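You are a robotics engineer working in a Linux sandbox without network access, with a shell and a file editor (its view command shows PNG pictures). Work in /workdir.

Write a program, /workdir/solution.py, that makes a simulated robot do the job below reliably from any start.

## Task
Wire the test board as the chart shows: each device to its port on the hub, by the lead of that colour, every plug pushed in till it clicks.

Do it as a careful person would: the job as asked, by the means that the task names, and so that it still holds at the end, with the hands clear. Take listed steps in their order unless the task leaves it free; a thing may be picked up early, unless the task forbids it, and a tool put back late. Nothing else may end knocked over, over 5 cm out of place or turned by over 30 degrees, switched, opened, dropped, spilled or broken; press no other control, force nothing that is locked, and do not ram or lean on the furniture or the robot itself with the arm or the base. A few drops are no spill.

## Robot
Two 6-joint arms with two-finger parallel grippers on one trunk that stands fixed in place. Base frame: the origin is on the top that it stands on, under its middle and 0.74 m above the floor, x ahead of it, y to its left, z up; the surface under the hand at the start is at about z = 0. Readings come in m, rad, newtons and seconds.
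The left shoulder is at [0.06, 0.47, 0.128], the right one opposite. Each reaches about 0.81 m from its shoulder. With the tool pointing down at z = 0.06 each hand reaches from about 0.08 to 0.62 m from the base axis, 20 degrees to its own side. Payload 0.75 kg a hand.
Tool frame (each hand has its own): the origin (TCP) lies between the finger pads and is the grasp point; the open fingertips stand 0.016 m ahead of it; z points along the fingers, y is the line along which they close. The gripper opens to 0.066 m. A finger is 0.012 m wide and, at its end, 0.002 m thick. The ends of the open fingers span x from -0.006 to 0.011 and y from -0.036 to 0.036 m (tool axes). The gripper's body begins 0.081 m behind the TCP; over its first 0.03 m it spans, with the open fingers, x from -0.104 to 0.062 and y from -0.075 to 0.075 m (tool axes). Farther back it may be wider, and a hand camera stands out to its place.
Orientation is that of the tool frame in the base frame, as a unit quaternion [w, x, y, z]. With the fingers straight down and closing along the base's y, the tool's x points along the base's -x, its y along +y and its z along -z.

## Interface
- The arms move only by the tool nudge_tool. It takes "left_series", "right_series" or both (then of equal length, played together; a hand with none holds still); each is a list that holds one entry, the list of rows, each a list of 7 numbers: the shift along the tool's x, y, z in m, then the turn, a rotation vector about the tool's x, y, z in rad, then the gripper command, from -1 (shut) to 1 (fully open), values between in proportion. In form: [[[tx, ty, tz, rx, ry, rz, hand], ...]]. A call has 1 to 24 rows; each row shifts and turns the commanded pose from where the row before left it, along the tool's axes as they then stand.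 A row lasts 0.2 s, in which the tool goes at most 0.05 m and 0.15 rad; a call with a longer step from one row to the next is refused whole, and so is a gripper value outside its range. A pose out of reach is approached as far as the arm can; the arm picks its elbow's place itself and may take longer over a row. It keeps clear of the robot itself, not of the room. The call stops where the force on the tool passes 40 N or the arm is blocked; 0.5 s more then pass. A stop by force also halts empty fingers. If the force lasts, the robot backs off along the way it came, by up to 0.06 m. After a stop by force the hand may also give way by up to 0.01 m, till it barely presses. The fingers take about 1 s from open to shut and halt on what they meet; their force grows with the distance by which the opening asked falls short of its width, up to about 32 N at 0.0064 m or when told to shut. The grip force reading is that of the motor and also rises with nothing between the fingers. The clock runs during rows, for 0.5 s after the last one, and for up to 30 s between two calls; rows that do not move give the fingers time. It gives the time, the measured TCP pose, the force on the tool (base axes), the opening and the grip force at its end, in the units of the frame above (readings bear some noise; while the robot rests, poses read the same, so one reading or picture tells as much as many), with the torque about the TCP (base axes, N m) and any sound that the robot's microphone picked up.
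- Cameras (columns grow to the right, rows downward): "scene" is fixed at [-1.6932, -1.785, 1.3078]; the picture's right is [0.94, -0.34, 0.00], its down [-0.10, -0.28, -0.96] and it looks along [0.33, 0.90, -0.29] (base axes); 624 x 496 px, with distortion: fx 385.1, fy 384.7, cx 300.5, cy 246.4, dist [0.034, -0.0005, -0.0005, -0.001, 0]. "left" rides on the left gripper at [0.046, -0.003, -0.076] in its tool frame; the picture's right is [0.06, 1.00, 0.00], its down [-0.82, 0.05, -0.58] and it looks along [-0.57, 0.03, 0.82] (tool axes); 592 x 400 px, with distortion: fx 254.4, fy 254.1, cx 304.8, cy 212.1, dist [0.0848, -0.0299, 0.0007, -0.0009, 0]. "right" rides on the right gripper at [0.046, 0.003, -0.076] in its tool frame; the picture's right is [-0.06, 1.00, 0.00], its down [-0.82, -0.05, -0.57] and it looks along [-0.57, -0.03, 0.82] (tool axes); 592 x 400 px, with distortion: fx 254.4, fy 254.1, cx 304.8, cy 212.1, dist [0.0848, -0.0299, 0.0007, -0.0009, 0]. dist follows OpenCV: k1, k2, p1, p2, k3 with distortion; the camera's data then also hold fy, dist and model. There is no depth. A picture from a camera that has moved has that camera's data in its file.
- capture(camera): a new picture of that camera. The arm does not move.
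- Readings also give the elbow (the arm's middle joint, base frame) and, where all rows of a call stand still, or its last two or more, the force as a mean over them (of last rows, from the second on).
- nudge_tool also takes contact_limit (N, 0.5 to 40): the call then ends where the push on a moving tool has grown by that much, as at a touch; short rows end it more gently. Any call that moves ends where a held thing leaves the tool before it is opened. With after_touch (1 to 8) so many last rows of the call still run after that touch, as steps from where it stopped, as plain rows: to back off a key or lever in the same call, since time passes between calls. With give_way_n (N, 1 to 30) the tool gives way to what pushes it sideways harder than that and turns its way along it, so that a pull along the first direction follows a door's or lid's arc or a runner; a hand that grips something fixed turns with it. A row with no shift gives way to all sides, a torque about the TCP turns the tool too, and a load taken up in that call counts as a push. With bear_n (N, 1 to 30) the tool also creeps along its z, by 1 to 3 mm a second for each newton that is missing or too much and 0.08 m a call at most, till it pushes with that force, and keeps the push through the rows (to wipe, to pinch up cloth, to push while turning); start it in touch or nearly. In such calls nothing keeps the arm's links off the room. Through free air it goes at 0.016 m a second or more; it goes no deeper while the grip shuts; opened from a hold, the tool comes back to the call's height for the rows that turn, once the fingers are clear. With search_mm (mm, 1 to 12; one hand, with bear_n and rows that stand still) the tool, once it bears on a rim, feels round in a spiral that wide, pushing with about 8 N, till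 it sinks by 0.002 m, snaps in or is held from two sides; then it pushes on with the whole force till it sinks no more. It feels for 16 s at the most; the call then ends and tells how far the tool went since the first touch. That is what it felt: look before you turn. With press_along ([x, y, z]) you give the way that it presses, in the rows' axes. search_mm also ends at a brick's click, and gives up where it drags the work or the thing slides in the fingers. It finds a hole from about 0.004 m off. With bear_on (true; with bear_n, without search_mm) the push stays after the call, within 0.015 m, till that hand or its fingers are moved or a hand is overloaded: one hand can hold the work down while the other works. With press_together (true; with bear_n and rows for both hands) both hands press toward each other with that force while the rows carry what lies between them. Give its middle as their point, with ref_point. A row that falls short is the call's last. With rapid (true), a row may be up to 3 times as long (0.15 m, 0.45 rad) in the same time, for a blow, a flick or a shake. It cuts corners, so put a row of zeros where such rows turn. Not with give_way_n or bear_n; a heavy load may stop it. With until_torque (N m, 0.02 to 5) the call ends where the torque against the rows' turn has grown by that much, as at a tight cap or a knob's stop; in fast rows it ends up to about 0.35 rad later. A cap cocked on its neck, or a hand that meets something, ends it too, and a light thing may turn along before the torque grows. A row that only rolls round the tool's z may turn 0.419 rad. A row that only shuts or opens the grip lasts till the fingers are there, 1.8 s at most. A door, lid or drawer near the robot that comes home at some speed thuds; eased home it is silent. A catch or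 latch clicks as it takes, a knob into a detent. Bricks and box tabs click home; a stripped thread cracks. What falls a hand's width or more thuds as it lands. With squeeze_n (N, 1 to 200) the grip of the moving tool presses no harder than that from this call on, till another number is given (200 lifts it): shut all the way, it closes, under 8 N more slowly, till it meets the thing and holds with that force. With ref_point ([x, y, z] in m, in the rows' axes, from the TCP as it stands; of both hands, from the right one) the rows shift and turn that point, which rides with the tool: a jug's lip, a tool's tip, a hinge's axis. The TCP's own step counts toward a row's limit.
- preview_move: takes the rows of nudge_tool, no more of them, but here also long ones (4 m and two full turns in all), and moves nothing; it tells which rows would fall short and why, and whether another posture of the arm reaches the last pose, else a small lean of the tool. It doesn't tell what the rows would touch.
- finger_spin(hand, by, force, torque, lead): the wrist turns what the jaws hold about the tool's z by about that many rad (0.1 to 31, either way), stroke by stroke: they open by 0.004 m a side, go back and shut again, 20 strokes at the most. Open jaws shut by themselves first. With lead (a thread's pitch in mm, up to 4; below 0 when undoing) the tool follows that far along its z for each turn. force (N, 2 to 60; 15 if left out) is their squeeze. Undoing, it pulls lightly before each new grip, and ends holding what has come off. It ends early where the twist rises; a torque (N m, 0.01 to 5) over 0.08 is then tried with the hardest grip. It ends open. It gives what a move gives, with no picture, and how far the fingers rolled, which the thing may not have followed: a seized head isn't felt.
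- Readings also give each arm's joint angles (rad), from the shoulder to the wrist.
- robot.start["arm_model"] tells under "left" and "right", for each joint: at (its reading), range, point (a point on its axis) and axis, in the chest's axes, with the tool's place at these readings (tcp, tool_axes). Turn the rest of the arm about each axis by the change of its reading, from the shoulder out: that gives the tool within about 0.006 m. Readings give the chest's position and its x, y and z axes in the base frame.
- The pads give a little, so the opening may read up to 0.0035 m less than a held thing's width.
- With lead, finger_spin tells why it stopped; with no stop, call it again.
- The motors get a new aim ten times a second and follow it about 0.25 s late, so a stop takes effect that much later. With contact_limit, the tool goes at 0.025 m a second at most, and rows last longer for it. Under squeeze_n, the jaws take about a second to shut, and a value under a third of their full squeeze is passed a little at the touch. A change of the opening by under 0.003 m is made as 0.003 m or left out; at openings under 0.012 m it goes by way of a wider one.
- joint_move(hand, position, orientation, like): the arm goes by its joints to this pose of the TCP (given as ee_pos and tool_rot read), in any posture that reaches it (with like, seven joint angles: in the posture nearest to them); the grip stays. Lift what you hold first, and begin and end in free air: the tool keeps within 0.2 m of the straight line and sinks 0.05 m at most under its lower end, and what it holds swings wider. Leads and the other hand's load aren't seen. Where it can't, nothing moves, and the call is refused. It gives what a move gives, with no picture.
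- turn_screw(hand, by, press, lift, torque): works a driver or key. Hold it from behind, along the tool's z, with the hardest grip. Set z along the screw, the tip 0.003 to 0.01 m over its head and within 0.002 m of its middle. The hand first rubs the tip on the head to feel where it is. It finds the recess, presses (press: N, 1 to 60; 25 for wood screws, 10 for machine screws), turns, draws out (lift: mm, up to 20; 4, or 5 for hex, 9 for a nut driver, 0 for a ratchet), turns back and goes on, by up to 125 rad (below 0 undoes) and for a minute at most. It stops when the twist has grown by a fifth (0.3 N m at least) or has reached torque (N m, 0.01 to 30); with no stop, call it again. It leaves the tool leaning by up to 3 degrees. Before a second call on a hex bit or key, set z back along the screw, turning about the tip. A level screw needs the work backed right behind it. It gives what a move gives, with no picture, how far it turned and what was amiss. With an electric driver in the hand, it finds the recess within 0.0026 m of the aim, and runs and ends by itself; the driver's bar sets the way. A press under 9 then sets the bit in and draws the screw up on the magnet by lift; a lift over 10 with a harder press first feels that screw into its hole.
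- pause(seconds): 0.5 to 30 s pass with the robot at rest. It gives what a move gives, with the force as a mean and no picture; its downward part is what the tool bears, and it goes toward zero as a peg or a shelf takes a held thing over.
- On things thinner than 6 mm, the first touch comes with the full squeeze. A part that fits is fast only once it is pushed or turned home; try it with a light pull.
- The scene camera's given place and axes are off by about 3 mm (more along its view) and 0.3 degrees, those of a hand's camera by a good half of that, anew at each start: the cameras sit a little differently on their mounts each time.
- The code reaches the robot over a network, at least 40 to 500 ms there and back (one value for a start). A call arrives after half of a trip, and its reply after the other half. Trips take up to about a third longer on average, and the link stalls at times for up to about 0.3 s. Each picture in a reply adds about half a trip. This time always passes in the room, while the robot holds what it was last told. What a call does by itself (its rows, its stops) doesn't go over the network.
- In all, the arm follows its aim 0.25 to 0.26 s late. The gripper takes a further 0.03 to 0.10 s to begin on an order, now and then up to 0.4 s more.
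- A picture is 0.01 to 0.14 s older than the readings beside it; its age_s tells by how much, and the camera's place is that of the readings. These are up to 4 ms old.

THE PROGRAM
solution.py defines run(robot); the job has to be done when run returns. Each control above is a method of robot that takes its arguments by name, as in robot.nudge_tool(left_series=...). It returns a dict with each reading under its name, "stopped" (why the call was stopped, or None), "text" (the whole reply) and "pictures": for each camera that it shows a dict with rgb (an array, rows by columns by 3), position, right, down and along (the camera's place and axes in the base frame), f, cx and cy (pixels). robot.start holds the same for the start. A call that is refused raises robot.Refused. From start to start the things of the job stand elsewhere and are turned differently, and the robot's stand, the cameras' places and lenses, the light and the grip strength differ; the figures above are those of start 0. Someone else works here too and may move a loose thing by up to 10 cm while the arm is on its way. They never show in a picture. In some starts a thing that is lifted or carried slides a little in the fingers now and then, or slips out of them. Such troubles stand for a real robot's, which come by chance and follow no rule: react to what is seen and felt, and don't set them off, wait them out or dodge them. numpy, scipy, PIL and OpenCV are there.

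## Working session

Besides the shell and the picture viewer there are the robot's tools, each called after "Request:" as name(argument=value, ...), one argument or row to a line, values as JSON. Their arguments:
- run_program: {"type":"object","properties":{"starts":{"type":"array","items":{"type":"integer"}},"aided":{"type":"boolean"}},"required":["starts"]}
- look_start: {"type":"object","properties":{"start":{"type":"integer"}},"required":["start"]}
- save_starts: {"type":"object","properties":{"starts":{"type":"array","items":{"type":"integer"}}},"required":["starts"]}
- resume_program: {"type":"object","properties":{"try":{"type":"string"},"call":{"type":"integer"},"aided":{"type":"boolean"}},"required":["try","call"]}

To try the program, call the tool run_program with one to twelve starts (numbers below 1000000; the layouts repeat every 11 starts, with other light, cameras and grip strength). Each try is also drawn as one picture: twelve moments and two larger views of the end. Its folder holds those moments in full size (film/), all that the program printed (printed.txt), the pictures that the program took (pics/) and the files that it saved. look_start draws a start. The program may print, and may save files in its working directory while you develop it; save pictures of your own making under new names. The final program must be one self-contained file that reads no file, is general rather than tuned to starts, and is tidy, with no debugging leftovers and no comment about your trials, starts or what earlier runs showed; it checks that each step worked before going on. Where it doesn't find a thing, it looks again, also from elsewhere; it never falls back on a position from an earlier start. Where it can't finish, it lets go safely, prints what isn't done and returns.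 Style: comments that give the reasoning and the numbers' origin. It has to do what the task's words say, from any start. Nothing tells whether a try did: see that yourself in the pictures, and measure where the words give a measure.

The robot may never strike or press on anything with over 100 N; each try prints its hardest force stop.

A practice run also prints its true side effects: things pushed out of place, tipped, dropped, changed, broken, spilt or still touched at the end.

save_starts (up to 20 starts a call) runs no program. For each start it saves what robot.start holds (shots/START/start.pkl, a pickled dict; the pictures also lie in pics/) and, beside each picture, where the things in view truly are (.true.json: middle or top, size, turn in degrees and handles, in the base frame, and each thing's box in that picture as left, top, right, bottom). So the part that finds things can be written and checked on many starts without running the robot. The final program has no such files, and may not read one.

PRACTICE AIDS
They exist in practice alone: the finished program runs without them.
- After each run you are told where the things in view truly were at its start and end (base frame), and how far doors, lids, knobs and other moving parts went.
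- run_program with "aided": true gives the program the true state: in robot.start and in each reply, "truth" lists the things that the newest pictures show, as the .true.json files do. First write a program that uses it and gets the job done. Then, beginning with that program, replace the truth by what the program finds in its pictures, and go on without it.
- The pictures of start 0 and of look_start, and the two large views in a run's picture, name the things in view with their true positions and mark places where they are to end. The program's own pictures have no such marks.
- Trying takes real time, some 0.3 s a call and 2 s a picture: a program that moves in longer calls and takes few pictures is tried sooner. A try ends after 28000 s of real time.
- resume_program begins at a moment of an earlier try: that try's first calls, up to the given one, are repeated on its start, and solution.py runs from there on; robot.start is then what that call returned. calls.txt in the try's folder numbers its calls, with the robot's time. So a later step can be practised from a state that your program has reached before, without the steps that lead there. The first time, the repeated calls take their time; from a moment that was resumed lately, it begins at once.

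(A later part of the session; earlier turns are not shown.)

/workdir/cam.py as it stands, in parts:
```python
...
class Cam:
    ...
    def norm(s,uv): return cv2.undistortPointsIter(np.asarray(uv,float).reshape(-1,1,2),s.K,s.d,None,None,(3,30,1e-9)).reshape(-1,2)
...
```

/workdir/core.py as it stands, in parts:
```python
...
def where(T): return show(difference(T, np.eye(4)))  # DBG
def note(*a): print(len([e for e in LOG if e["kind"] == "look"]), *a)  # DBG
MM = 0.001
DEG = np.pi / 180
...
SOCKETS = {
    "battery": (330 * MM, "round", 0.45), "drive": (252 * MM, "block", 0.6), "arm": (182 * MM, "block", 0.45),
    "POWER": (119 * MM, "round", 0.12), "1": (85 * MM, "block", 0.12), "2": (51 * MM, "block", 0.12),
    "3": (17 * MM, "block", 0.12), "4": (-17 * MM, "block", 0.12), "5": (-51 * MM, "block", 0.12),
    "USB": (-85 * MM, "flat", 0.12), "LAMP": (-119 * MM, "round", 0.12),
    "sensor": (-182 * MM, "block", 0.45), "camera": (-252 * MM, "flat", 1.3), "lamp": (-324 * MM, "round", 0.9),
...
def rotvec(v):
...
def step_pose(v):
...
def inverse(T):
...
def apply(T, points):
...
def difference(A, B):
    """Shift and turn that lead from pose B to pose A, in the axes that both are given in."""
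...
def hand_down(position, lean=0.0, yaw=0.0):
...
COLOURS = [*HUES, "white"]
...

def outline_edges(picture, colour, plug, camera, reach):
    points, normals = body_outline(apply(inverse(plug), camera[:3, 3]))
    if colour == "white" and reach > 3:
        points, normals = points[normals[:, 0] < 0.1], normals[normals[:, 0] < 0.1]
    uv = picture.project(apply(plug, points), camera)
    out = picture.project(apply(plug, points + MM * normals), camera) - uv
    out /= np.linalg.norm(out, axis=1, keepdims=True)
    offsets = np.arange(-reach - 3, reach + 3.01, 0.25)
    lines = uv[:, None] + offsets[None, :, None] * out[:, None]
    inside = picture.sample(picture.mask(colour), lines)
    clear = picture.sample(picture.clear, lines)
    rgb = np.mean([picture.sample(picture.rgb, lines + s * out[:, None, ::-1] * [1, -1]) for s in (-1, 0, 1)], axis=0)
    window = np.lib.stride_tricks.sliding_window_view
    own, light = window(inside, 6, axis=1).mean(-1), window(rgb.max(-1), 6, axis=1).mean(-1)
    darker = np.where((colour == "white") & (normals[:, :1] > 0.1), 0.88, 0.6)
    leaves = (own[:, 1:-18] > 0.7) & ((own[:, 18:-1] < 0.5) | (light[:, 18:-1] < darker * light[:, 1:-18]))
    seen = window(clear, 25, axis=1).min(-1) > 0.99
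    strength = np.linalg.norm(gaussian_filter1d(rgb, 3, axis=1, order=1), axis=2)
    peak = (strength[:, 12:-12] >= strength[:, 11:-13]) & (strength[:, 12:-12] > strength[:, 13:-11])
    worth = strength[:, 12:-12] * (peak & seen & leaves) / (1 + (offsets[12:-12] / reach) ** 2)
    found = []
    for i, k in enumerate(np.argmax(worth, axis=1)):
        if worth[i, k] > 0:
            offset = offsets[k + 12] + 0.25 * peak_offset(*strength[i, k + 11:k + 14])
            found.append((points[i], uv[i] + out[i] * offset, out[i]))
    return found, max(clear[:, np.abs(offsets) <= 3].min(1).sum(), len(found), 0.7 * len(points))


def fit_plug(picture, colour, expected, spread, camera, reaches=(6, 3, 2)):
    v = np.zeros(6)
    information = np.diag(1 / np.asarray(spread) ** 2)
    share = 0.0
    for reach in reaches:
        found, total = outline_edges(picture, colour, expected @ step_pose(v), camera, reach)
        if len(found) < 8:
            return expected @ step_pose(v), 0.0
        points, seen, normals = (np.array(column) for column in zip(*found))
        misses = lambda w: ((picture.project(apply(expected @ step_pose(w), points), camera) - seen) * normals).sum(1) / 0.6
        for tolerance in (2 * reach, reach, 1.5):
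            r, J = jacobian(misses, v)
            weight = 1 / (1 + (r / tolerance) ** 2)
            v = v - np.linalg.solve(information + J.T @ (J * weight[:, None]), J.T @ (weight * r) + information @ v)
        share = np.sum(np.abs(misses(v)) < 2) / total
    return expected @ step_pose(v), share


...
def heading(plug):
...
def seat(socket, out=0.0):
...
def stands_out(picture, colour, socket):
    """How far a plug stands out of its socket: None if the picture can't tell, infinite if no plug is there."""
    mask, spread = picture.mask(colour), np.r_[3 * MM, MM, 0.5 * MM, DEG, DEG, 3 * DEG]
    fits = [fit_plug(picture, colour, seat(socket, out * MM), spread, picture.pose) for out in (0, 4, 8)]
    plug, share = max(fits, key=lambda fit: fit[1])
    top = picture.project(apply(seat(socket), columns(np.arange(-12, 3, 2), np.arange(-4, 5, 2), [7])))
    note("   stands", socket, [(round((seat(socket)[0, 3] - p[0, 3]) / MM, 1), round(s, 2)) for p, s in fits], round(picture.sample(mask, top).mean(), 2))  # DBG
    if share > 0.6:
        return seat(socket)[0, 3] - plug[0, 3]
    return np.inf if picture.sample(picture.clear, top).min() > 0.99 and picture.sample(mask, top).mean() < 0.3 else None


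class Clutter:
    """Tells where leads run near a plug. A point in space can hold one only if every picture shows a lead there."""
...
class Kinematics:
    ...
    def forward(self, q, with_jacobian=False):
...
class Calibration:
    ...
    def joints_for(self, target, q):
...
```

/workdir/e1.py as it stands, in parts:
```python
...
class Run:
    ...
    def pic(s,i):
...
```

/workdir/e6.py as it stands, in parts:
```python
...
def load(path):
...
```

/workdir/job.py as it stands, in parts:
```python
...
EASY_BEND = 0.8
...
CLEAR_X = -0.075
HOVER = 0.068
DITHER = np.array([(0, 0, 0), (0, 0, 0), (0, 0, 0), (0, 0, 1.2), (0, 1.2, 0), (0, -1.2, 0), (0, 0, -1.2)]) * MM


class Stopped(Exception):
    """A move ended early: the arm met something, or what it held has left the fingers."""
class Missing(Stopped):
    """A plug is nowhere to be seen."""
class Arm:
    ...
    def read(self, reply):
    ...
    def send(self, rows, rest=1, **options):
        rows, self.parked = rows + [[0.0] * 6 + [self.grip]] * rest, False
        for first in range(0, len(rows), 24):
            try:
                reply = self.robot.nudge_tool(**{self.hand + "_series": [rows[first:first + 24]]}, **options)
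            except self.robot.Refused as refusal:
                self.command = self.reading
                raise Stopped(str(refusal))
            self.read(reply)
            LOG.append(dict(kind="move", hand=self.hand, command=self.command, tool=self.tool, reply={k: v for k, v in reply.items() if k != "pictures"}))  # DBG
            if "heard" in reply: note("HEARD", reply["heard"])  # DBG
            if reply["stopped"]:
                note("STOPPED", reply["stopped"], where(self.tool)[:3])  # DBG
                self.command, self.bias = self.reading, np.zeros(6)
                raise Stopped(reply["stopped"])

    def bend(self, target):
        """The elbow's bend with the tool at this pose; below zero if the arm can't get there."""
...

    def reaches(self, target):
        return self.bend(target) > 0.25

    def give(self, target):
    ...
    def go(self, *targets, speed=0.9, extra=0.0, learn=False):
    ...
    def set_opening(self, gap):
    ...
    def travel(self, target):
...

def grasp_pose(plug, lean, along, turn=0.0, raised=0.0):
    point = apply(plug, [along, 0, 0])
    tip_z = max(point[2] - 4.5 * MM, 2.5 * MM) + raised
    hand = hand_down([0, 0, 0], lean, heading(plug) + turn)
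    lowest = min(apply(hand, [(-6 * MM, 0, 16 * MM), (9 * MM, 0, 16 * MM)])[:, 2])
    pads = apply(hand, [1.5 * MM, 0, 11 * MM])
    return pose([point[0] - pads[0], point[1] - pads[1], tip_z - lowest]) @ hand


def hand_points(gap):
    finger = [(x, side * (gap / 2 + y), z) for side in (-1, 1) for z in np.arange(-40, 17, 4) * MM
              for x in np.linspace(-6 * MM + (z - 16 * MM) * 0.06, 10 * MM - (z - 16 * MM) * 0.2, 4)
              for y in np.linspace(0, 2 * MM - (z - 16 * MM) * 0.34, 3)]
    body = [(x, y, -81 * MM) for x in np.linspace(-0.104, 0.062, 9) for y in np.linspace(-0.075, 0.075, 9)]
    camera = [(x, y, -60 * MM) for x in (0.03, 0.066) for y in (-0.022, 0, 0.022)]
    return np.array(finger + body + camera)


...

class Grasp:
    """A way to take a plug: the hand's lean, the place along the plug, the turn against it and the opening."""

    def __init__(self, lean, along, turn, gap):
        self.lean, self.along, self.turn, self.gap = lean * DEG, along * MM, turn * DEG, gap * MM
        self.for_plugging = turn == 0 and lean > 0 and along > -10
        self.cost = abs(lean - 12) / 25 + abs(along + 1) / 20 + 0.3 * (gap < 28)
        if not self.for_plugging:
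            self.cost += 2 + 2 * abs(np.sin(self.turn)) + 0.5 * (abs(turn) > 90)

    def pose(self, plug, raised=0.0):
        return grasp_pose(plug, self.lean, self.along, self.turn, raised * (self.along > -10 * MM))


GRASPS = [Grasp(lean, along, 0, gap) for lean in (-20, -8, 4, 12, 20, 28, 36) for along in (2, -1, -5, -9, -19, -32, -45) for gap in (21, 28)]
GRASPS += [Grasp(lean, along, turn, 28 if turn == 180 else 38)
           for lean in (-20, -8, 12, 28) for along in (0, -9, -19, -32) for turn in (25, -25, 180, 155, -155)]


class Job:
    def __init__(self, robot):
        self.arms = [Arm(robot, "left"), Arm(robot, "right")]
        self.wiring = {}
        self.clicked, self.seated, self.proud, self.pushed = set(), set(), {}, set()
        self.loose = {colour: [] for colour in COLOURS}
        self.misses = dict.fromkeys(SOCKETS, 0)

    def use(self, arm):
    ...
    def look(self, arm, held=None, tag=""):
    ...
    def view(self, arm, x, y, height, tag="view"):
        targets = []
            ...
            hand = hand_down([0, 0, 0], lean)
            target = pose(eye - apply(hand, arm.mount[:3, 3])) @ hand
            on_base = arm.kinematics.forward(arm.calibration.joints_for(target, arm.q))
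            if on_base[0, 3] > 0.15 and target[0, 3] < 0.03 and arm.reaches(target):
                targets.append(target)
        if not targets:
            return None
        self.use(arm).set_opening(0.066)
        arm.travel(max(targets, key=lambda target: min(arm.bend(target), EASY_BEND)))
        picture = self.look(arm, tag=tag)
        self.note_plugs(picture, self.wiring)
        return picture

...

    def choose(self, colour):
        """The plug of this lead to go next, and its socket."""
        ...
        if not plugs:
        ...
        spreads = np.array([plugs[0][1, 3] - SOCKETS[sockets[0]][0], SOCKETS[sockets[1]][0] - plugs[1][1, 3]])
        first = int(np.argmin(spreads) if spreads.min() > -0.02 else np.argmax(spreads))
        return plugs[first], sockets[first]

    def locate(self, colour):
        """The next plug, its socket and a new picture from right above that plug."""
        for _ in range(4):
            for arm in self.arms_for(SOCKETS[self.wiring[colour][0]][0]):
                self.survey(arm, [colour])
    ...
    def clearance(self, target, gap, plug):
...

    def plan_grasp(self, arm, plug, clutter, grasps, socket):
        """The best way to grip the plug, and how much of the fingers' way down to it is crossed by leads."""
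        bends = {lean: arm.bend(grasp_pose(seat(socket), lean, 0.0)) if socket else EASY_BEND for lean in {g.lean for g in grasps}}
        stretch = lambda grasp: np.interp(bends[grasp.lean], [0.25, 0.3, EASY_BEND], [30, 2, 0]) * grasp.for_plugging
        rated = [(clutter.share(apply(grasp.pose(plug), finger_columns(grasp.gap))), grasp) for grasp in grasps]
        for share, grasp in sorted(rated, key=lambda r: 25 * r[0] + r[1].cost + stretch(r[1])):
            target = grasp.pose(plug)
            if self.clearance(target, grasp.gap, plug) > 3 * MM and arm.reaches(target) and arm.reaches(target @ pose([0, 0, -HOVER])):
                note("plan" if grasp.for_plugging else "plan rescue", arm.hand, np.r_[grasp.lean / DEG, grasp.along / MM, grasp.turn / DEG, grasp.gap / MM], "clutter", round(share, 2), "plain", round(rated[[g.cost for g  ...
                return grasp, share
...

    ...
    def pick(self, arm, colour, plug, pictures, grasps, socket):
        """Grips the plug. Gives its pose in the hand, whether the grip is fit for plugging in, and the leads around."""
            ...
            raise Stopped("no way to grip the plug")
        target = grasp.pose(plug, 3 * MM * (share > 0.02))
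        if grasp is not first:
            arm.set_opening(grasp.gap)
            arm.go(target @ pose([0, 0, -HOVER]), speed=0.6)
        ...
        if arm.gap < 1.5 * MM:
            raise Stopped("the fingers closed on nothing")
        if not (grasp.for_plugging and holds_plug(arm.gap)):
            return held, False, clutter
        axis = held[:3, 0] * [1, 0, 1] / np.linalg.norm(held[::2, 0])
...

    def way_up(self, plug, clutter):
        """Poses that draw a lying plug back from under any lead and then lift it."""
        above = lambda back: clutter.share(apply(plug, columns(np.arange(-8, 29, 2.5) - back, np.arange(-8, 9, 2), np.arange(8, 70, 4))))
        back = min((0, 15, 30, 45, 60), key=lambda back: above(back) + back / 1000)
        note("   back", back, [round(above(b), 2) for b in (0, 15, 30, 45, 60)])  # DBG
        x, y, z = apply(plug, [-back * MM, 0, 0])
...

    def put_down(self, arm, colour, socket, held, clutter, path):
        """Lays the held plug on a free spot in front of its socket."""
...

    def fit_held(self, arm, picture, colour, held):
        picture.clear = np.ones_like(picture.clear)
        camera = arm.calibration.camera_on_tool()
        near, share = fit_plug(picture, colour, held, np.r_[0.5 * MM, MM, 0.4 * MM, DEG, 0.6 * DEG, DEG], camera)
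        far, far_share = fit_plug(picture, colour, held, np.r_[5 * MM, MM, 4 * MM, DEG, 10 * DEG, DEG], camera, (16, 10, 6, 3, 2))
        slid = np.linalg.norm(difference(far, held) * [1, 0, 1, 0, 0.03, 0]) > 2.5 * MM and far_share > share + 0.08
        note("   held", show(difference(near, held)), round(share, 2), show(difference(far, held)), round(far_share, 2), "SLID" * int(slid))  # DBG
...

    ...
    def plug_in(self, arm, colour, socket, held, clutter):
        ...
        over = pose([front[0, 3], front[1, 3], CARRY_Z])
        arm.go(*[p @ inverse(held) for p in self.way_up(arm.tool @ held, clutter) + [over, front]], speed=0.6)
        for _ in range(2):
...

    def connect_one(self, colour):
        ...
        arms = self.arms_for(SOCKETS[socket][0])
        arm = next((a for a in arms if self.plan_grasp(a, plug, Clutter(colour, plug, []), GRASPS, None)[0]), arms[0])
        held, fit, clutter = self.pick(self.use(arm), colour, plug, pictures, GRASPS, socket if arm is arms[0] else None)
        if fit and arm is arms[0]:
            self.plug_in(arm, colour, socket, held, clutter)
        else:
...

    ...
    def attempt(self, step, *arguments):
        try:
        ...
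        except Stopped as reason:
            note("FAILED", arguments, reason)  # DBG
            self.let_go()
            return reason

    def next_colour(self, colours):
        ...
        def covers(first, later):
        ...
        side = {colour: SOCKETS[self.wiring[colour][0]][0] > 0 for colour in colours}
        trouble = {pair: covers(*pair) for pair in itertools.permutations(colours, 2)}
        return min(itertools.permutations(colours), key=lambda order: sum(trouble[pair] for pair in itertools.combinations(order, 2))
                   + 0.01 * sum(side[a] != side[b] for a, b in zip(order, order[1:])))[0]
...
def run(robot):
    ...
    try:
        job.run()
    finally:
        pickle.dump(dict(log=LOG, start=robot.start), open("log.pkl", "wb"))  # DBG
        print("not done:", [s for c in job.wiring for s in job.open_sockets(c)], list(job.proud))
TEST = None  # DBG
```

View /workdir/v/a.png

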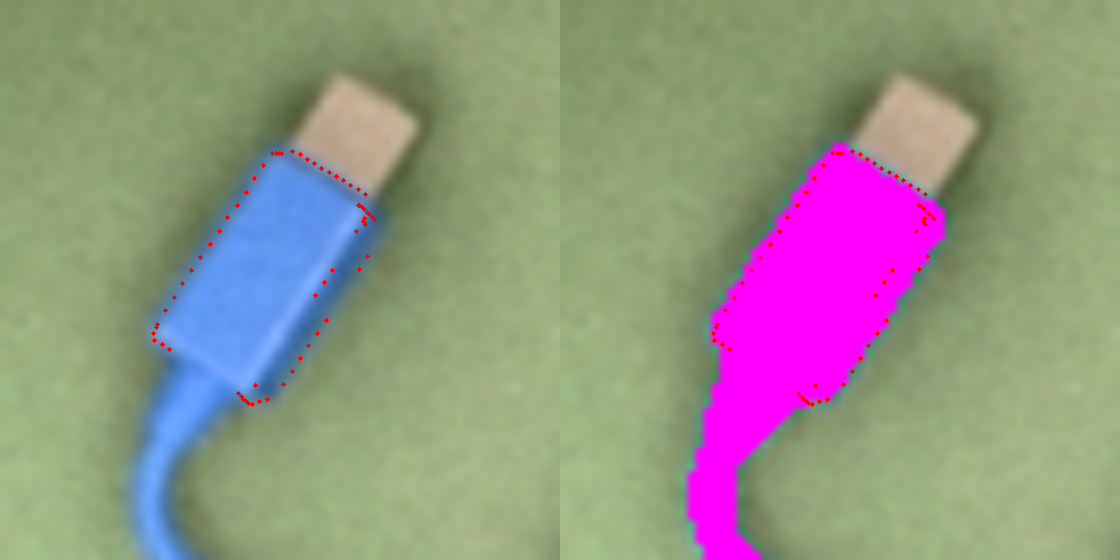

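```bash
cd /workdir && python3 - <<'E'
s=open('core.py').read()
s=s.replace("def outline_edges(picture, colour, plug, camera, reach):","def outline_edges(picture, colour, plug, camera, reach, darker):")
s=s.replace('(normals[:, :1] > 0.1), 0.88, 0.6)','(normals[:, :1] > 0.1), 0.88, darker)')
s=s.replace("def fit_plug(picture, colour, expected, spread, camera, reaches=(6, 3, 2)):","def fit_plug(picture, colour, expected, spread, camera, reaches=(6, 3, 2), darker=0.0):")
s=s.replace("expected @ step_pose(v), camera, reach)","expected @ step_pose(v), camera, reach, darker)")
s=s.replace("seat(socket, out * MM), spread, picture.pose) for","seat(socket, out * MM), spread, picture.pose, darker=0.6) for")
open('core.py','w').write(s)
s=open('job.py').read()
s=s.replace("0.6 * DEG, DEG], camera)","0.6 * DEG, DEG], camera, darker=0.6)").replace("camera, (16, 10, 6, 3, 2))","camera, (16, 10, 6, 3, 2), 0.6)")
open('job.py','w').write(s)
E
cat > hf.py <<'E'
# held fits on logged front pictures
from e1 import *
import job,core,re
job.note=lambda *a: print(*a[1:],end=' ')
class A: pass
for name in sys.argv[1:]:
    R=Run(name); txt=open(f'runs/{name}/notes.txt').read().split('\n'); col={}
    for l in txt:
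        if '=====' in l: c=l.split()[2]
        if '   held' in l: col[int(l.split()[0])-1]=(c,l[l.index('['):])
    for i,(c,l) in list(col.items())[:14]:
        e=R.L[i]; p=R.pic(i); a=A(); a.calibration=A(); a.calibration.camera_on_tool=lambda: inverse(e['tool'])@e['pose']
        print(name[-1],i+1,c[:3],end=' '); job.Job.fit_held(None,a,p,c,e['held']); print('| was',l[:l.index(']')+6])
E
(timeout 560 python3 ev.py > /tmp/ev.txt 2>&1 &) ; python3 hf.py 014_start0 014_start2 014_start3 | sed 's/  */ /g'; sleep 200; cat /tmp/ev.txt
```

```text
0 19 blu [-0. -0.3 0. -0.5 0.1 0.1] 1.0 [ 0. -0.3 -0. -0.5 0.4 0.1] 1.0 | was [ 0. -0.3 0. -0.4 0.1 0.1] 1.0 
0 22 blu [-0.5 -0.1 -0.2 -0.2 -0.6 0.4] 1.0 [-0.5 -0.1 -0.1 -0.2 -1.1 0.4] 1.0 | was [-0.5 -0.1 -0.3 -0.2 -0.6 0.4] 1.0 
0 25 yel [-0.5 -0.3 0.3 0.2 0.1 -0.1] 1.0 [-0.6 -0.3 0.5 0.2 -0.1 -0.1] 1.0 | was [-0.4 -0.3 0.2 0.2 -0. -0.1] 1.0 
0 29 yel [ 0.2 -0.1 0.1 0.3 0. -0. ] 0.99 [ 0.2 -0.1 0. 0.3 0.2 -0. ] 0.99 | was [ 0.2 -0.1 0. 0.3 0. 0. ] 0.98
0 32 red [ 0. -0.1 -0.2 0.4 -0.1 -0.1] 1.0 [ 0.1 -0.1 -0.2 0.4 -0.1 -0.1] 1.0 | was [ 0.1 -0.1 -0.2 0.4 -0.2 -0.1] 1.0 
0 36 red [-0.4 -0.3 0.1 0.1 -2.5 -0.3] 0.96 [-0.9 -0.2 1.3 -0. -5.7 -0.3] 1.0 | was [-0.5 -0.3 0. 0.3 -2. -0.3] 0.89
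0 39 whi [-0.5 -0.5 0.3 -0.1 0.3 -0.2] 1.0 [-0.5 -0.5 0.4 -0.1 0.8 -0.2] 1.0 | was [-0.4 -0.5 0.2 -0.2 0.1 -0.2] 1.0 
0 42 whi [-0.4 -0.6 0.1 0.1 -0.7 0.3] 0.84 [-0.5 -0.6 0.6 0.1 -2. 0.2] 0.68 | was [-0.3 -0.6 0.4 0.1 -0.1 0.4] 0.68
0 45 pur [-0.6 -0.6 0.5 0.3 0.3 0.4] 0.96 [-0.7 -0.7 0.8 0.3 0.2 0.4] 0.96 | was [-0.5 -0.7 0.5 0.3 0.1 0.5] 0.95
0 49 pur [-0.5 -0.6 0.7 -0.7 0.3 0.4] 0.94 [-0.7 -0.6 1.1 -0.7 -0.1 0.4] 0.94 | was [-0.5 -0.6 0.7 -0.6 0.2 0.5] 0.93
0 52 ora [-0.8 -0.5 -0.2 0.1 -0.1 -0.1] 1.0 [-0.8 -0.5 -0.2 0.1 -0.3 -0.1] 1.0 | was [-0.7 -0.5 -0.4 0.2 -0.1 -0.1] 0.79
0 56 ora [ 0.3 -0.4 0.5 0.1 0.3 0.9] 0.93 [ 0.3 -0.4 0.4 0.1 1.1 0.8] 0.91 | was [ 0.5 -0.4 0.2 0.3 0.3 0.8] 0.68
2 18 blu [-0.6 0.6 -0.5 -0.1 -0.7 0.3] 0.83 [ -1.5 0.7 3.9 -0.2 -38.9 0.5] 0.86 | was [-0.6 0.6 -0.6 0.1 -0.7 0.4] 0.77
2 22 blu [-0.5 0.6 0.3 -0.1 -0. 0.4] 1.0 [-0.6 0.7 0.6 -0.1 -0.4 0.4] 1.0 | was [-0.4 0.6 0.2 -0. -0.2 0.4] 1.0 
2 25 yel [-0.2 0.7 0.1 0.1 0.7 0.2] 0.88 [ 0. 0.6 -0.7 0.1 4. 0.2] 0.86 | was [ 0. 0.6 -0.1 0.1 0.3 0.2] 0.86
2 28 yel [ 0.5 0.8 -0.1 -0.3 0.5 0.6] 0.85 [ 0.7 0.7 -0.9 -0.3 3.6 0.6] 0.84 | was [ 0.6 0.7 -0.1 -0.3 0.3 0.6] 0.84
2 33 red [-0.3 0.7 0.2 -0.5 -0.1 0. ] 0.93 [-0.5 0.7 1.1 -0.6 -3.4 0.3] 0.9 | was [-0.2 0.6 0.1 -0.4 -0.2 0.4] 0.89
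2 37 red [-0.5 0.6 -0.5 0.6 1.5 -0.2] 1.0 [-0.1 0.6 -1.7 0.6 4.9 -0.1] 0.99 | was [-0.3 0.6 -0.7 0.7 0.9 -0.3] 0.96
2 40 pur [-0.5 0.8 0.3 -1. 0.5 0.2] 0.84 [-0.6 0.8 0.2 -0.9 2.4 -0. ] 0.82 | was [-0.3 0.9 0.2 -0.9 0.3 -0.3] 0.73
2 43 pur [-0.7 -0.3 0.1 -0.6 0.4 0.1] 0.87 [-0.7 -0.3 -0. -0.6 1.8 0. ] 0.87 | was [-0.6 -0.3 0.1 -0.6 0.2 0.1] 0.79
2 51 whi [-0.5 -0.5 -0.3 0.1 -0. 0.6] 0.6 [-0.4 -0.5 -0.7 0.1 -1.5 0.5] 0.59 | was [-0.4 -0.5 -0.3 0.1 -0. 0.6] 0.59
2 56 whi [-0.9 -0.4 -0.2 0.1 0.2 -0.1] 0.93 [-1. -0.4 -0.3 0.1 0.9 -0.1] 0.94 | was [-0.8 -0.4 -0.3 0. -0. -0.1] 0.91
2 59 ora [-0.1 -0.4 -0.6 -0.4 0.1 -0.3] 0.76 [ 0.2 -0.4 -1.3 -0.4 2.1 -0.3] 0.76 | was [-0. -0.5 -0.6 -0.4 -0.1 -0.2] 0.64
2 63 ora [ 0.7 -0.6 0.2 -0.1 0.4 0.1] 0.71 [ 0.8 -0.6 -0.3 -0.2 2.6 0.1] 0.71 | was [ 0.8 -0.7 0.1 0. 0.2 0.6] 0.57
3 18 blu [-0.7 0.5 0.3 -1.1 0.6 1.2] 0.85 [-0.6 0.5 -0.2 -1.3 3.7 1. ] 0.87 | was [-0.5 0.5 0.2 -1.1 0.3 1.3] 0.84
3 21 blu [-0.7 -0.3 -0. -0.4 -0. 0.3] 0.99 [-0.8 -0.3 0.1 -0.5 -0.3 0.3] 0.99 | was [-0.6 -0.3 -0. -0.3 -0. 0.4] 0.98
3 30 yel [-0.1 0.2 0. -0.7 0.4 0.2] 0.96 [ 0. 0.2 -0.3 -0.6 1.6 0.1] 0.94 | was [-0. 0.2 0. -0.4 0.3 0.1] 0.96
3 37 yel [-0.9 -0.2 0.4 0.2 0.3 0.3] 0.93 [-1.1 -0.2 0.8 0.3 0. 0.2] 0.93 | was [-0.8 -0.2 0.3 0.2 0.1 0.3] 0.91
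3 40 red [-0.4 0.2 0.2 -0.5 -0.1 0.3] 0.97 [-0.8 0.2 1.2 -0.5 -3.1 0.3] 0.99 | was [-0.4 0.2 0.1 -0.4 -0.1 0.3] 0.96
3 44 red [ 0.3 -0.3 -0.2 0.1 0.1 0.3] 0.87 [ 0.5 -0.4 -0.8 0.2 1.6 0.3] 0.86 | was [ 0.4 -0.4 -0.3 0.4 0. 0.3] 0.89
3 47 whi [ 2.5 -0.1 -0.6 0.5 -0.1 0.1] 0.65 [ 2.9 -0.1 -2.5 0.1 -6.8 -0.1] 0.66 | was [ 1.2 -0.1 -0.7 -0. 0. 0.2] 0.55
3 49 whi [-0.1 -0.1 0.2 0.5 0.1 -0.1] 0.6 [-0.1 -0.1 0.7 0.5 3.1 -0.1] 0.6 | was [-0.1 -0. 0.1 0.3 0. -0.1] 0.59
3 53 whi [ 3. -0.1 -0.4 0.2 -0. -0.2] 0.51 [ 5. -0.1 1. 0.5 -24.9 -0.2] 0.62 SLID | was [ 1.8 -0.1 -0.5 0.1 -0. -0.2] 0.39
3 55 whi [-0. 0.1 -0.3 0.1 0.5 -0.3] 0.69 [-0.7 -0. 1.8 -0. 20.7 0.3] 0.87 SLID | was [-0.1 0.1 -0.3 0. 0.4 -0.4] 0.7 
3 59 whi [ 2.7 -0. -0.4 0.3 0. -0.1] 0.54 [ 4. -0. 1.9 0.6 -25.7 -0.3] 0.65 SLID | was [ 1.8 -0. -0.5 0.2 0. -0.1] 0.5 
3 62 whi [-0.5 0.1 -0.2 -0.1 0.1 0. ] 1.0 [-0.5 0.1 -0.3 -0.1 0.4 0. ] 1.0 | was [-0.4 0.1 -0.2 -0.1 -0.1 0. ] 1.0 
3 112 pur [-0.7 -0.2 0. -0. 0.2 0.9] 0.97 [-0.6 -0.2 -0.3 0. 1.9 0.9] 0.96 | was [-0.5 -0.2 -0. -0.2 0.1 0.9] 0.95
3 162 pur [-0.7 -0.7 1.8 -1. -0.2 0.1] 0.67 [ 0.7 -0.7 4.8 -0.1 -15.8 -0.8] 0.88 SLID | was [-0.7 -0.6 1.8 -1.1 -0.2 0.2] 0.71
```

```bash
cd /workdir && cat /tmp/ev.txt; python3 - <<'E'
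from e1 import *
R=Run('014_start1'); n=0
for e in R.D['log']:
    if e['kind']=='move' and 'reach' in e['reply']['text']:
        r=e['reply']; print([k for k in r if not k.startswith(('left','right'))]); print(r['text'][:420]); n+=1
        if n>1: break
E
cat solution.py | head -50
```

```text
['stopped', 'text', 'time', 'chest position', 'chest axes', 'truth']
time: 229.5
left_ee_pos: [0.0994, 0.3337, 0.0907]
left_tool_rot: [0.069, -0.223, 0.972, 0.012]
left_ft_force: [-0.9, -1.6, 3.2]
left_ft_torque: [0.05, 0.06, -0.04]
left_finger_gap: 0.0279
left_grasp_force: 0.1
left_joint angles: [1.478, -0.628, 0.0, 2.601, -0.141, 1.215, 1.979]
left_elbow: [0.048, 0.598, 0.406]
left hand out of reach, approached as far as the arm can: row 8 (row 8: the arm would meet the robot's body
['stopped', 'text', 'time', 'chest position', 'chest axes', 'truth']
time: 231.4
left_ee_pos: [0.1064, 0.3374, 0.0581]
left_tool_rot: [0.072, -0.227, 0.971, 0.011]
left_ft_force: [-2.6, -0.6, 3.2]
left_ft_torque: [0.04, 0.05, 0.13]
left_finger_gap: 0.0279
left_grasp_force: 0.0
left_joint angles: [1.435, -0.565, 0.0, 2.69, -0.161, 1.059, 1.976]
left_elbow: [0.045, 0.58, 0.4131]
left hand out of reach, approached as far as the arm can: row 4 (row 4: the arm would meet the robot's body; 
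import sys, io, contextlib, re; sys.path.insert(0,'/workdir')
from job import *
def extra(r): return [l for l in r['text'].split('\n') if not re.match(r'(left|right)(_| joints allow)|chest|time|heard|truth',l) and l.strip()]
def run(robot):
    a=Arm(robot,'right')
    def prev(*Ts):
        rows=[];C=a.command
        for T in Ts: rows.append([*difference(inverse(C)@T,np.eye(4)).tolist(),1.0]); C=T
        return robot.preview_move(right_series=[rows])
    def st(t):
        print(t,'cmd',where(a.command)[:3],'read-cmd',show(difference(a.reading,a.command)),extra(LOG[-1]['reply']))
    home=hand_down([0.25,-0.25,0.2])
    a.send(a.rows_to(home,.9)); st('home')
    r=prev(hand_down([0.072,-0.35,0.09]),hand_down([0.2,-0.3,0.1])); print(r['text'])
    bad=hand_down([0.072,-0.37,0.06])
    a.send(a.rows_to(bad,.9)+a.rows_to(home,.9)); st('in and out, one call')
    def resync():
        T=a.reading; q=Rotation.from_matrix(T[:3,:3]).as_quat()
        r=robot.joint_move(hand='right',position=T[:3,3].tolist(),orientation=[q[3],*q[:3]],like=list(LOG[-1]['reply']['right_joint angles'])); t0=LOG[-1]['reply']['time']
        a.read(r); a.command=T; print('resync',show(difference(a.reading,T)),extra(r),r['time']-t0)
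    resync(); a.send(a.rows_to(home,.9)); st('home')
    a.send(a.rows_to(bad,.9)); st('in')
    try: resync()
    except robot.Refused as e: print('refused',e); a.command=a.reading
    a.send(a.rows_to(home,.9)); st('home')
    resync(); a.send(a.rows_to(home,.9)); st('home')
    # least distance from the shoulder axis at which each orientation is possible
    out={}
    for bearing in (45,70,90,110):
      for lean,roll,yaw in ((12,0,0),(12,0,30),(12,0,-30),(28,0,0),(-8,0,0),(-20,0,0),(12,12,0),(12,24,0),(12,36,0),(12,-12,0)):
        res=[]
        for back in (0,0.068):
            lo,hi=0.08,0.22
            for _ in range(4):
                m=(lo+hi)/2
                T=pose([.06+m*np.cos(bearing*DEG),-.47+m*np.sin(bearing*DEG),.02],rotvec([0,0,yaw*DEG])@rotvec([-roll*DEG,0,0]))@hand_down([0,0,0],lean*DEG)@pose([0,0,-back])
                t=prev(T)['text']
                if 'short' in t: lo=m
                else: hi=m
            res.append(round(hi*1000))
        out.setdefault(bearing,[]).append(((lean,roll,yaw),*res))
      print(bearing,out[bearing])
    for p in ((0.08,0,0.2),(0.05,-.05,0.2),(0.0,-.1,0.2),(0.0,-.2,0.2),(0.12,0,0.02),(0.08,-0.05,0.02),(0.05,-0.1,0.02),(-0.05,-0.2,0.02),(0.1,-.3,.2),(0.15,-.35,.2),(0.2,-.47,.2)):
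        print(p,prev(hand_down(p,12*DEG))['text'][:140])
```

```bash
cd /workdir && cat /tmp/ev.txt; tail -n 14 runs/019_start4/printed.txt | cut -c1-330; python3 - <<'E'
import pickle,numpy as np
L=pickle.load(open('layouts.pkl','rb'))
for k,P in L.items():
    seen=[];o=[]
    for t in P.values():
        if not t['name'].endswith('plug'): continue
        c=np.array(t['centre'][:2])
        if any(np.linalg.norm(c-d)<.015 for d in seen): continue
        seen.append(c); r=np.hypot(c[0]-.06,abs(c[1])-.47); r0=np.linalg.norm(c)
        if r<.24 or r0<.19: o.append(f"{t['name'][:3]}({c[0]*1000:.0f},{c[1]*1000:.0f},y{t['yaw']+90:.0f}) r{r*1000:.0f} o{r0*1000:.0f}")
    print(k,len(seen),o)
E
```

```text
red view 84 mean [-0.31 -0.24 -0.32  0.19  0.99] sd [0.48 0.52 0.22 0.74 0.04] max [1.74 1.62 0.88 2.1 ]
red hover 26 mean [-0.19 -0.35 -0.44  0.01  0.99] sd [0.28 0.51 0.19 0.68 0.02] max [0.71 1.34 0.89 1.66]
orange view 52 mean [-0.64 -0.03 -0.37 -0.42  0.95] sd [0.49 0.43 0.14 0.92 0.07] max [2.24 1.64 0.71 2.31]
orange hover 19 mean [-0.39  0.1  -0.4  -0.51  0.98] sd [0.44 0.41 0.26 0.53 0.03] max [1.48 1.42 0.98 1.59]
yellow view 88 mean [-0.09  0.03 -0.29 -0.05  0.93] sd [0.35 0.48 0.18 0.74 0.08] max [0.94 1.19 0.72 2.52]
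yellow hover 21 mean [ 0.01  0.15 -0.36 -0.28  0.96] sd [0.34 0.47 0.26 0.39 0.06] max [0.79 1.04 0.87 1.24]
blue view 56 mean [-0.01  0.09 -0.44  0.    0.96] sd [0.41 0.42 0.19 1.14 0.05] max [1.04 1.09 0.96 3.99]
blue hover 18 mean [ 0.23 -0.16 -0.6  -0.21  0.98] sd [0.45 0.73 0.32 0.52 0.03] max [1.07 1.68 1.37 0.9 ]
purple view 72 mean [ 0.04  0.22 -0.41 -0.38  0.93] sd [0.22 0.61 0.17 1.39 0.08] max [0.54 1.43 0.78 4.94]
purple hover 16 mean [-0.02 -0.04 -0.38 -1.12  0.96] sd [0.39 0.97 0.3  2.74 0.05] max [ 0.67  2.34  0.89 10.45]
white view 42 mean [-0.27 -0.01 -0.32 -0.23  0.97] sd [0.5  0.39 0.23 0.6  0.05] max [1.84 1.03 0.89 1.47]
white hover 20 mean [-0.08 -0.21 -0.3   0.31  0.98] sd [0.31 0.81 0.2  1.38 0.04] max [0.69 2.62 0.77 5.71]
yellow miss 013_start9 13 [-118.  190.    7.]
white hover 014_start0 20 [-0. -3. -0.  6.  1.]
orange false 014_start3 63 [-226. -253.    7.] 0.93
orange false 014_start3 66 [-226. -253.    7.] 0.82
orange miss 014_start3 67 [-223. -190.    7.]
orange false 014_start3 68 [-226. -253.    7.] 0.8
70 [((12, 0, 0), 176, 150), ((12, 0, 30), 176, 159), ((12, 0, -30), 167, 141), ((28, 0, 0), 194, 167), ((-8, 0, 0), 176, 150), ((-20, 0, 0), 167, 141), ((12, 12, 0), 167, 132), ((12, 24, 0), 150, 124), ((12, 36, 0), 150, 115), ((12, -12, 0), 202, 176)]
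90 [((12, 0, 0), 185, 159), ((12, 0, 30), 185, 167), ((12, 0, -30), 176, 150), ((28, 0, 0), 185, 159), ((-8, 0, 0), 176, 150), ((-20, 0, 0), 176, 150), ((12, 12, 0), 167, 141), ((12, 24, 0), 159, 132), ((12, 36, 0), 150, 115), ((12, -12, 0), 211, 176)]
110 [((12, 0, 0), 185, 159), ((12, 0, 30), 194, 167), ((12, 0, -30), 176, 141), ((28, 0, 0), 176, 150), ((-8, 0, 0), 185, 167), ((-20, 0, 0), 202, 167), ((12, 12, 0), 167, 141), ((12, 24, 0), 159, 132), ((12, 36, 0), 159, 115), ((12, -12, 0), 202, 176)]
(0.08, 0, 0.2) every row is in reach
(0.05, -0.05, 0.2) every row is in reach
(0.0, -0.1, 0.2) every row is in reach
(0.0, -0.2, 0.2) every row is in reach
(0.12, 0, 0.02) every row is in reach
(0.08, -0.05, 0.02) every row is in reach
(0.05, -0.1, 0.02) every row is in reach
(-0.05, -0.2, 0.02) every row is in reach
(0.1, -0.3, 0.2) every row is in reach
(0.15, -0.35, 0.2) every row is in reach
(0.2, -0.47, 0.2) every row is in reach
0 12 ['ora(239,-387,y-21) r197 o455']
1 12 ['red(128,342,y24) r145 o365', 'red(154,285,y24) r208 o324']
2 12 ['red(258,374,y13) r220 o454']
3 10 ['red(137,247,y3) r236 o282', 'whi(228,-344,y-3) r210 o413']
4 11 []
5 10 ['red(221,378,y16) r185 o438', 'red(238,318,y16) r234 o397']
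6 12 []
7 10 ['red(194,315,y20) r205 o370']
8 12 []
9 12 []
10 12 []
```

```bash
cd /workdir && sed -i 's/reaches=(6, 3, 2), darker=0.0/reaches=(6, 3, 2), darker=0.45/' core.py && python3 - <<'E'
s=open('job.py').read()
def rep(a,b,n=1):
    global s
    assert s.count(a)>=1,a
    s=s.replace(a,b)
rep('''            if reply["stopped"]:
                note("STOPPED", reply["stopped"], where(self.tool)[:3])  # DBG
                self.command, self.bias = self.reading, np.zeros(6)
                raise Stopped(reply["stopped"])
''','''            if reply["stopped"] or "out of reach" in reply["text"]:
                note("STOPPED", reply["stopped"], where(self.tool)[:3])  # DBG
                self.command, self.bias = self.reading, np.zeros(6)
                raise Stopped(reply["stopped"] or "the arm can't get there")
''')
rep('''    def reaches(self, target):
        return self.bend(target) > 0.25
''','''    def from_shoulder(self, point):
        """The level distance of a point from the arm's upright first axis."""
        return np.linalg.norm((apply(inverse(step_pose(self.calibration.state[:6])), point) - self.kinematics.points[0])[:2])

    def reaches(self, target):
        if self.bend(target) < 0.25:
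            return False
        aim = self.kinematics.forward(self.calibration.joints_for(target, self.q))
        inward = (self.kinematics.points[0] - apply(aim, [0, 0, -0.06])) * [1, 1, 0]
        distance = np.linalg.norm(inward)
        if distance > 0.215 or distance < (0.15 if aim[2, 3] < 0.05 else 0.1):
            return distance > 0.215
        way = [self.command, pose(-0.1 * inward / distance + [0, 0, 0.15]) @ aim, pose(5 * MM * inward / distance - [0, 0, 3 * MM]) @ aim]
        rows = [[*difference(inverse(a) @ b, np.eye(4)).tolist(), self.grip] for a, b in zip(way, way[1:])]
        return "every row is in reach" in self.robot.preview_move(**{self.hand + "_series": [rows]})["text"]
''')
a=s.index('def grasp_pose'); b=s.index('def hand_points')
s=s[:a]+s[b:]
a=s.index('class Grasp:'); b=s.index('class Job:')
s=s[:a]+'''class Grasp:
    """A way to take a plug: the hand's lean, the place along the plug, the opening, and the turn and roll against it."""

    def __init__(self, lean, along, gap, turn=0, roll=0):
        self.lean, self.along, self.gap, self.turn, self.roll = lean * DEG, along * MM, gap * MM, turn * DEG, roll * DEG
        self.for_plugging = turn == roll == 0 and lean > 0 and along > -10
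        self.cost = abs(lean - 12) / 25 + abs(along + 1) / 20 + 0.3 * (gap < 28)
        if not self.for_plugging:
            self.cost += 2 + 2 * abs(np.sin(self.turn)) + 0.5 * (abs(turn) > 90) + abs(roll) / 12

    def pose(self, plug, raised=0.0):
        point = apply(plug, [self.along, 0, 0])
        tip_z = max(point[2] - 4.5 * MM, 2.5 * MM) + raised * (self.along > -10 * MM and not self.roll)
        hand = pose(rotation=rotvec([0, 0, heading(plug) + self.turn]) @ rotvec([self.roll, 0, 0])) @ hand_down([0, 0, 0], self.lean)
        lowest = apply(hand, [(x * MM, y * self.gap / 2, 16 * MM) for x in (-6, 9) for y in (-1, 1)])[:, 2].min()
        pads = apply(hand, [1.5 * MM, 0, 11 * MM])
        return pose([point[0] - pads[0], point[1] - pads[1], tip_z - lowest]) @ hand


GRASPS = [Grasp(lean, along, gap) for lean in (-20, -8, 4, 12, 20, 28, 36) for along in (2, -1, -5, -9, -19, -32, -45) for gap in (21, 28)]
GRASPS += [Grasp(lean, along, 28 if turn == 180 else 38, turn)
           for lean in (-20, -8, 12, 28) for along in (0, -9, -19, -32) for turn in (25, -25, 180, 155, -155)]
GRASPS += [Grasp(lean, along, 24, 0, roll) for lean in (-20, -8, 4, 16) for along in (5, -3) for roll in (12, -12, 22, -22)]


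'''+s[b:]
rep("arm.bend(grasp_pose(seat(socket), lean, 0.0))","arm.bend(Grasp(lean / DEG, 0, 0).pose(seat(socket)))")
rep('''            on_base = arm.kinematics.forward(arm.calibration.joints_for(target, arm.q))
            if on_base[0, 3] > 0.15 and target[0, 3] < 0.03 and arm.reaches(target):
                targets.append(target)
        if not targets:
            return None
        self.use(arm).set_opening(0.066)
        arm.travel(max(targets, key=lambda target: min(arm.bend(target), EASY_BEND)))
''','''            targets.append(target)
        targets.sort(key=lambda target: -min(arm.bend(target), EASY_BEND))
        target = next((target for target in targets if target[0, 3] < 0.03 and arm.reaches(target)), None)
        if target is None:
            return None
        self.use(arm).set_opening(0.066)
        arm.travel(target)
''')
rep('''            target = pose(eye - apply(hand, arm.mount[:3, 3])) @ hand
            targets.append(target)
''','''            targets.append(pose(eye - apply(hand, arm.mount[:3, 3])) @ hand)
''')
rep('''        first = int(np.argmin(spreads) if spreads.min() > -0.02 else np.argmax(spreads))
        return plugs[first], sockets[first]
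''','''        first = int(np.argmin(spreads) if spreads.min() > -0.02 else np.argmax(spreads))
        if min(map(self.room, plugs)) < CRAMPED:
            first = int(np.argmin([self.room(plug) for plug in plugs]))
        if not self.arm_for(plugs[first], self.arms):
            first = 1 - first
        return plugs[first], sockets[first]
''')
rep('''    def choose(self, colour):''','''    def room(self, plug):
        return min(arm.from_shoulder(plug[:3, 3]) for arm in self.arms)

    def arm_for(self, plug, arms):
        """The first of these arms that can grip this plug at all."""
        return next((arm for arm in arms if any(self.possible(arm, grasp, plug) for grasp in GRASPS)), None)

    def choose(self, colour):''')
rep('''    def plan_grasp(self, arm, plug, clutter, grasps, socket):''','''    def possible(self, arm, grasp, plug):
        target = grasp.pose(plug)
        return self.clearance(target, grasp.gap, plug) > 3 * MM and arm.reaches(target) and arm.reaches(target @ pose([0, 0, -HOVER]))

    def plan_grasp(self, arm, plug, clutter, grasps, socket):''')
rep('''        for share, grasp in sorted(rated, key=lambda r: 25 * r[0] + r[1].cost + stretch(r[1])):
            target = grasp.pose(plug)
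            if self.clearance(target, grasp.gap, plug) > 3 * MM and arm.reaches(target) and arm.reaches(target @ pose([0, 0, -HOVER])):
''','''        tried = lambda grasp: sum(grasp.like(other) for place, other in self.failed if np.linalg.norm(place - plug[:3, 3]) < 0.015)
        for share, grasp in sorted(rated, key=lambda r: 25 * r[0] + r[1].cost + stretch(r[1]) + 2 * tried(r[1])):
            if self.possible(arm, grasp, plug):
''')
rep("grasp.turn / DEG, grasp.gap / MM]","grasp.turn / DEG, grasp.gap / MM, grasp.roll / DEG]")
rep('''    def pose(self, plug, raised=0.0):''','''    def like(self, other):
        return abs(self.lean - other.lean) < 10 * DEG and abs(self.along - other.along) < 5 * MM and (self.turn, self.roll) == (other.turn, other.roll)

    def pose(self, plug, raised=0.0):''')
rep('''        self.misses = dict.fromkeys(SOCKETS, 0)
''','''        self.misses, self.tows, self.failed = dict.fromkeys(SOCKETS, 0), dict.fromkeys(COLOURS, 0), []
''')
rep('''        target = grasp.pose(plug, 3 * MM * (share > 0.02))
''','''        target = grasp.pose(plug, 3 * MM * (share > 0.02))
        self.failed.append((plug[:3, 3], grasp))
''')
rep('''            raise Stopped("the fingers closed on nothing")
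''','''            raise Stopped("the fingers closed on nothing")
        self.failed.pop()
''')
rep('''    def way_up(self, plug, clutter):
        """Poses that draw a lying plug back from under any lead and then lift it."""
''','''    def way_up(self, arm, held, clutter):
        """Poses that draw a lying plug back from under any lead and then lift it."""
        plug = arm.tool @ held
''')
rep('''        back = min((0, 15, 30, 45, 60), key=lambda back: above(back) + back / 1000)
''','''        backs = sorted((0, 15, 30, 45, 60), key=lambda back: above(back) + back / 1000)
        back = next(back for back in backs if back == 0 or arm.reaches(plug @ pose([-back * MM, 0, 0]) @ inverse(held)))
''')
rep("self.way_up(arm.tool @ held, clutter)","self.way_up(arm, held, clutter)")
rep("and far_share > share + 0.08","and far_share > max(share + 0.08, 0.9)")
rep('''        arm = next((a for a in arms if self.plan_grasp(a, plug, Clutter(colour, plug, []), GRASPS, None)[0]), arms[0])
        held, fit, clutter = self.pick(self.use(arm), colour, plug, pictures, GRASPS, socket if arm is arms[0] else None)
        if fit and arm is arms[0]:
''','''        arm = self.arm_for(plug, arms)
        if arm is None:
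            raise Missing("no hand can grip the plug")
        stuck = [other for other in self.loose[colour] if other is not plug and not self.arm_for(other, arms)]
        held, fit, clutter = self.pick(self.use(arm), colour, plug, pictures, GRASPS, socket if arm is arms[0] else None)
        if stuck and self.tows[colour] < 3:
            self.tow(arm, colour, socket, held, clutter, stuck[0])
        elif fit and arm is arms[0]:
''')
rep('''    def fit_held(self''','''    def tow(self, arm, colour, socket, held, clutter, stuck):
        """Draws the lead's other plug out of a place where no hand can grip it, and lays the held one down again."""
        path = self.way_up(arm, held, clutter)
        headed = lambda angle: rotvec([0, 0, angle - heading(path[-1])]) @ path[-1][:3, :3]
        inward, length = -np.sign(stuck[1, 3]), TOW_LENGTH + 0.04 * self.tows[colour]
        x = np.clip(stuck[0, 3] + 0.08, -0.2, -0.1)
        ends = [pose([x, stuck[1, 3] + inward * share * length, 0.11], headed(inward * 60 * DEG)) for share in (1, 0.9, 0.8)]
        ends = [end for end in ends if arm.reaches(end @ inverse(held))]
        self.tows[colour] += 1
        self.loose[colour] = []
        note("tow", where(stuck), [where(e) for e in ends[:1]])  # DBG
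        arm.go(*[p @ inverse(held) for p in path + [pose([0, 0, 0.035]) @ path[-1]] + ends[:1]], speed=0.4)
        self.look(arm, held, tag="towed")  # DBG
        self.put_down(arm, colour, socket, held, clutter, [pose([x, stuck[1, 3] + inward * 0.2, 0.11], headed(0))])

    def fit_held(self''')
rep("HOVER = 0.068\n","HOVER = 0.068\nCRAMPED = 0.23\nTOW_LENGTH = 0.44\n")
rep('''        trouble = {pair: covers(*pair) for pair in itertools.permutations(colours, 2)}
''','''        towed = {colour: any(self.room(plug) < 0.17 for plug in self.loose[colour]) for colour in colours}
        trouble = {pair: covers(*pair) + 0.5 * towed[pair[0]] for pair in itertools.permutations(colours, 2)}
''')
rep('''            note("FAILED", arguments, reason)  # DBG
''','''            note("FAILED", arguments, reason)  # DBG
            FAILS.append(reason)  # DBG
            if len(FAILS) > CAP: raise SystemExit  # DBG
''')
rep("TEST = None  # DBG","TEST, FAILS, CAP = None, [], 8  # DBG")
rep('''        job.run()
    finally:''','''        job.run()
    except SystemExit:  # DBG
        pass  # DBG
    finally:''')
open('job.py','w').write(s)
E
cat > dev_solution.py <<'E'
import sys, io, contextlib; sys.path.insert(0,'/workdir')
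import job
def run(robot):
    with open('notes.txt','w',buffering=1) as f, contextlib.redirect_stdout(f):
        job.run(robot)
    t=open('notes.txt').read().split('\n')
    print(t[-2], {k:sum(k in l for l in t) for k in ('=====','FAILED','STOPPED','rescue','SLID','pop','look front','snap','wider')})
E
python3 - <<'E'
s=open('/workdir/dev_solution.py').read().replace("def run(robot):","""def only(j):
    y=job.apply(job.inverse(job.step_pose(j.arms[0].calibration.state[:6])),[0,0,0])[1]
    c='orange' if y<-0.06 else 'red'
    j.wiring={c:j.wiring[c]}
job.TEST=only; job.CAP=3
def run(robot):""")
open('/workdir/solution.py','w').write(s)
E
python3 -c "import job"; python3 - <<'E'
import pickle
st=pickle.load(open('/workdir/shots/100/start.pkl','rb')); print(st['arm_model']['left']['point'][0],st['arm_model']['left']['axis'][0])
E
```

```text
[0.06, 0.47, -0.048] [0.0, 0.0, -1.0]
```

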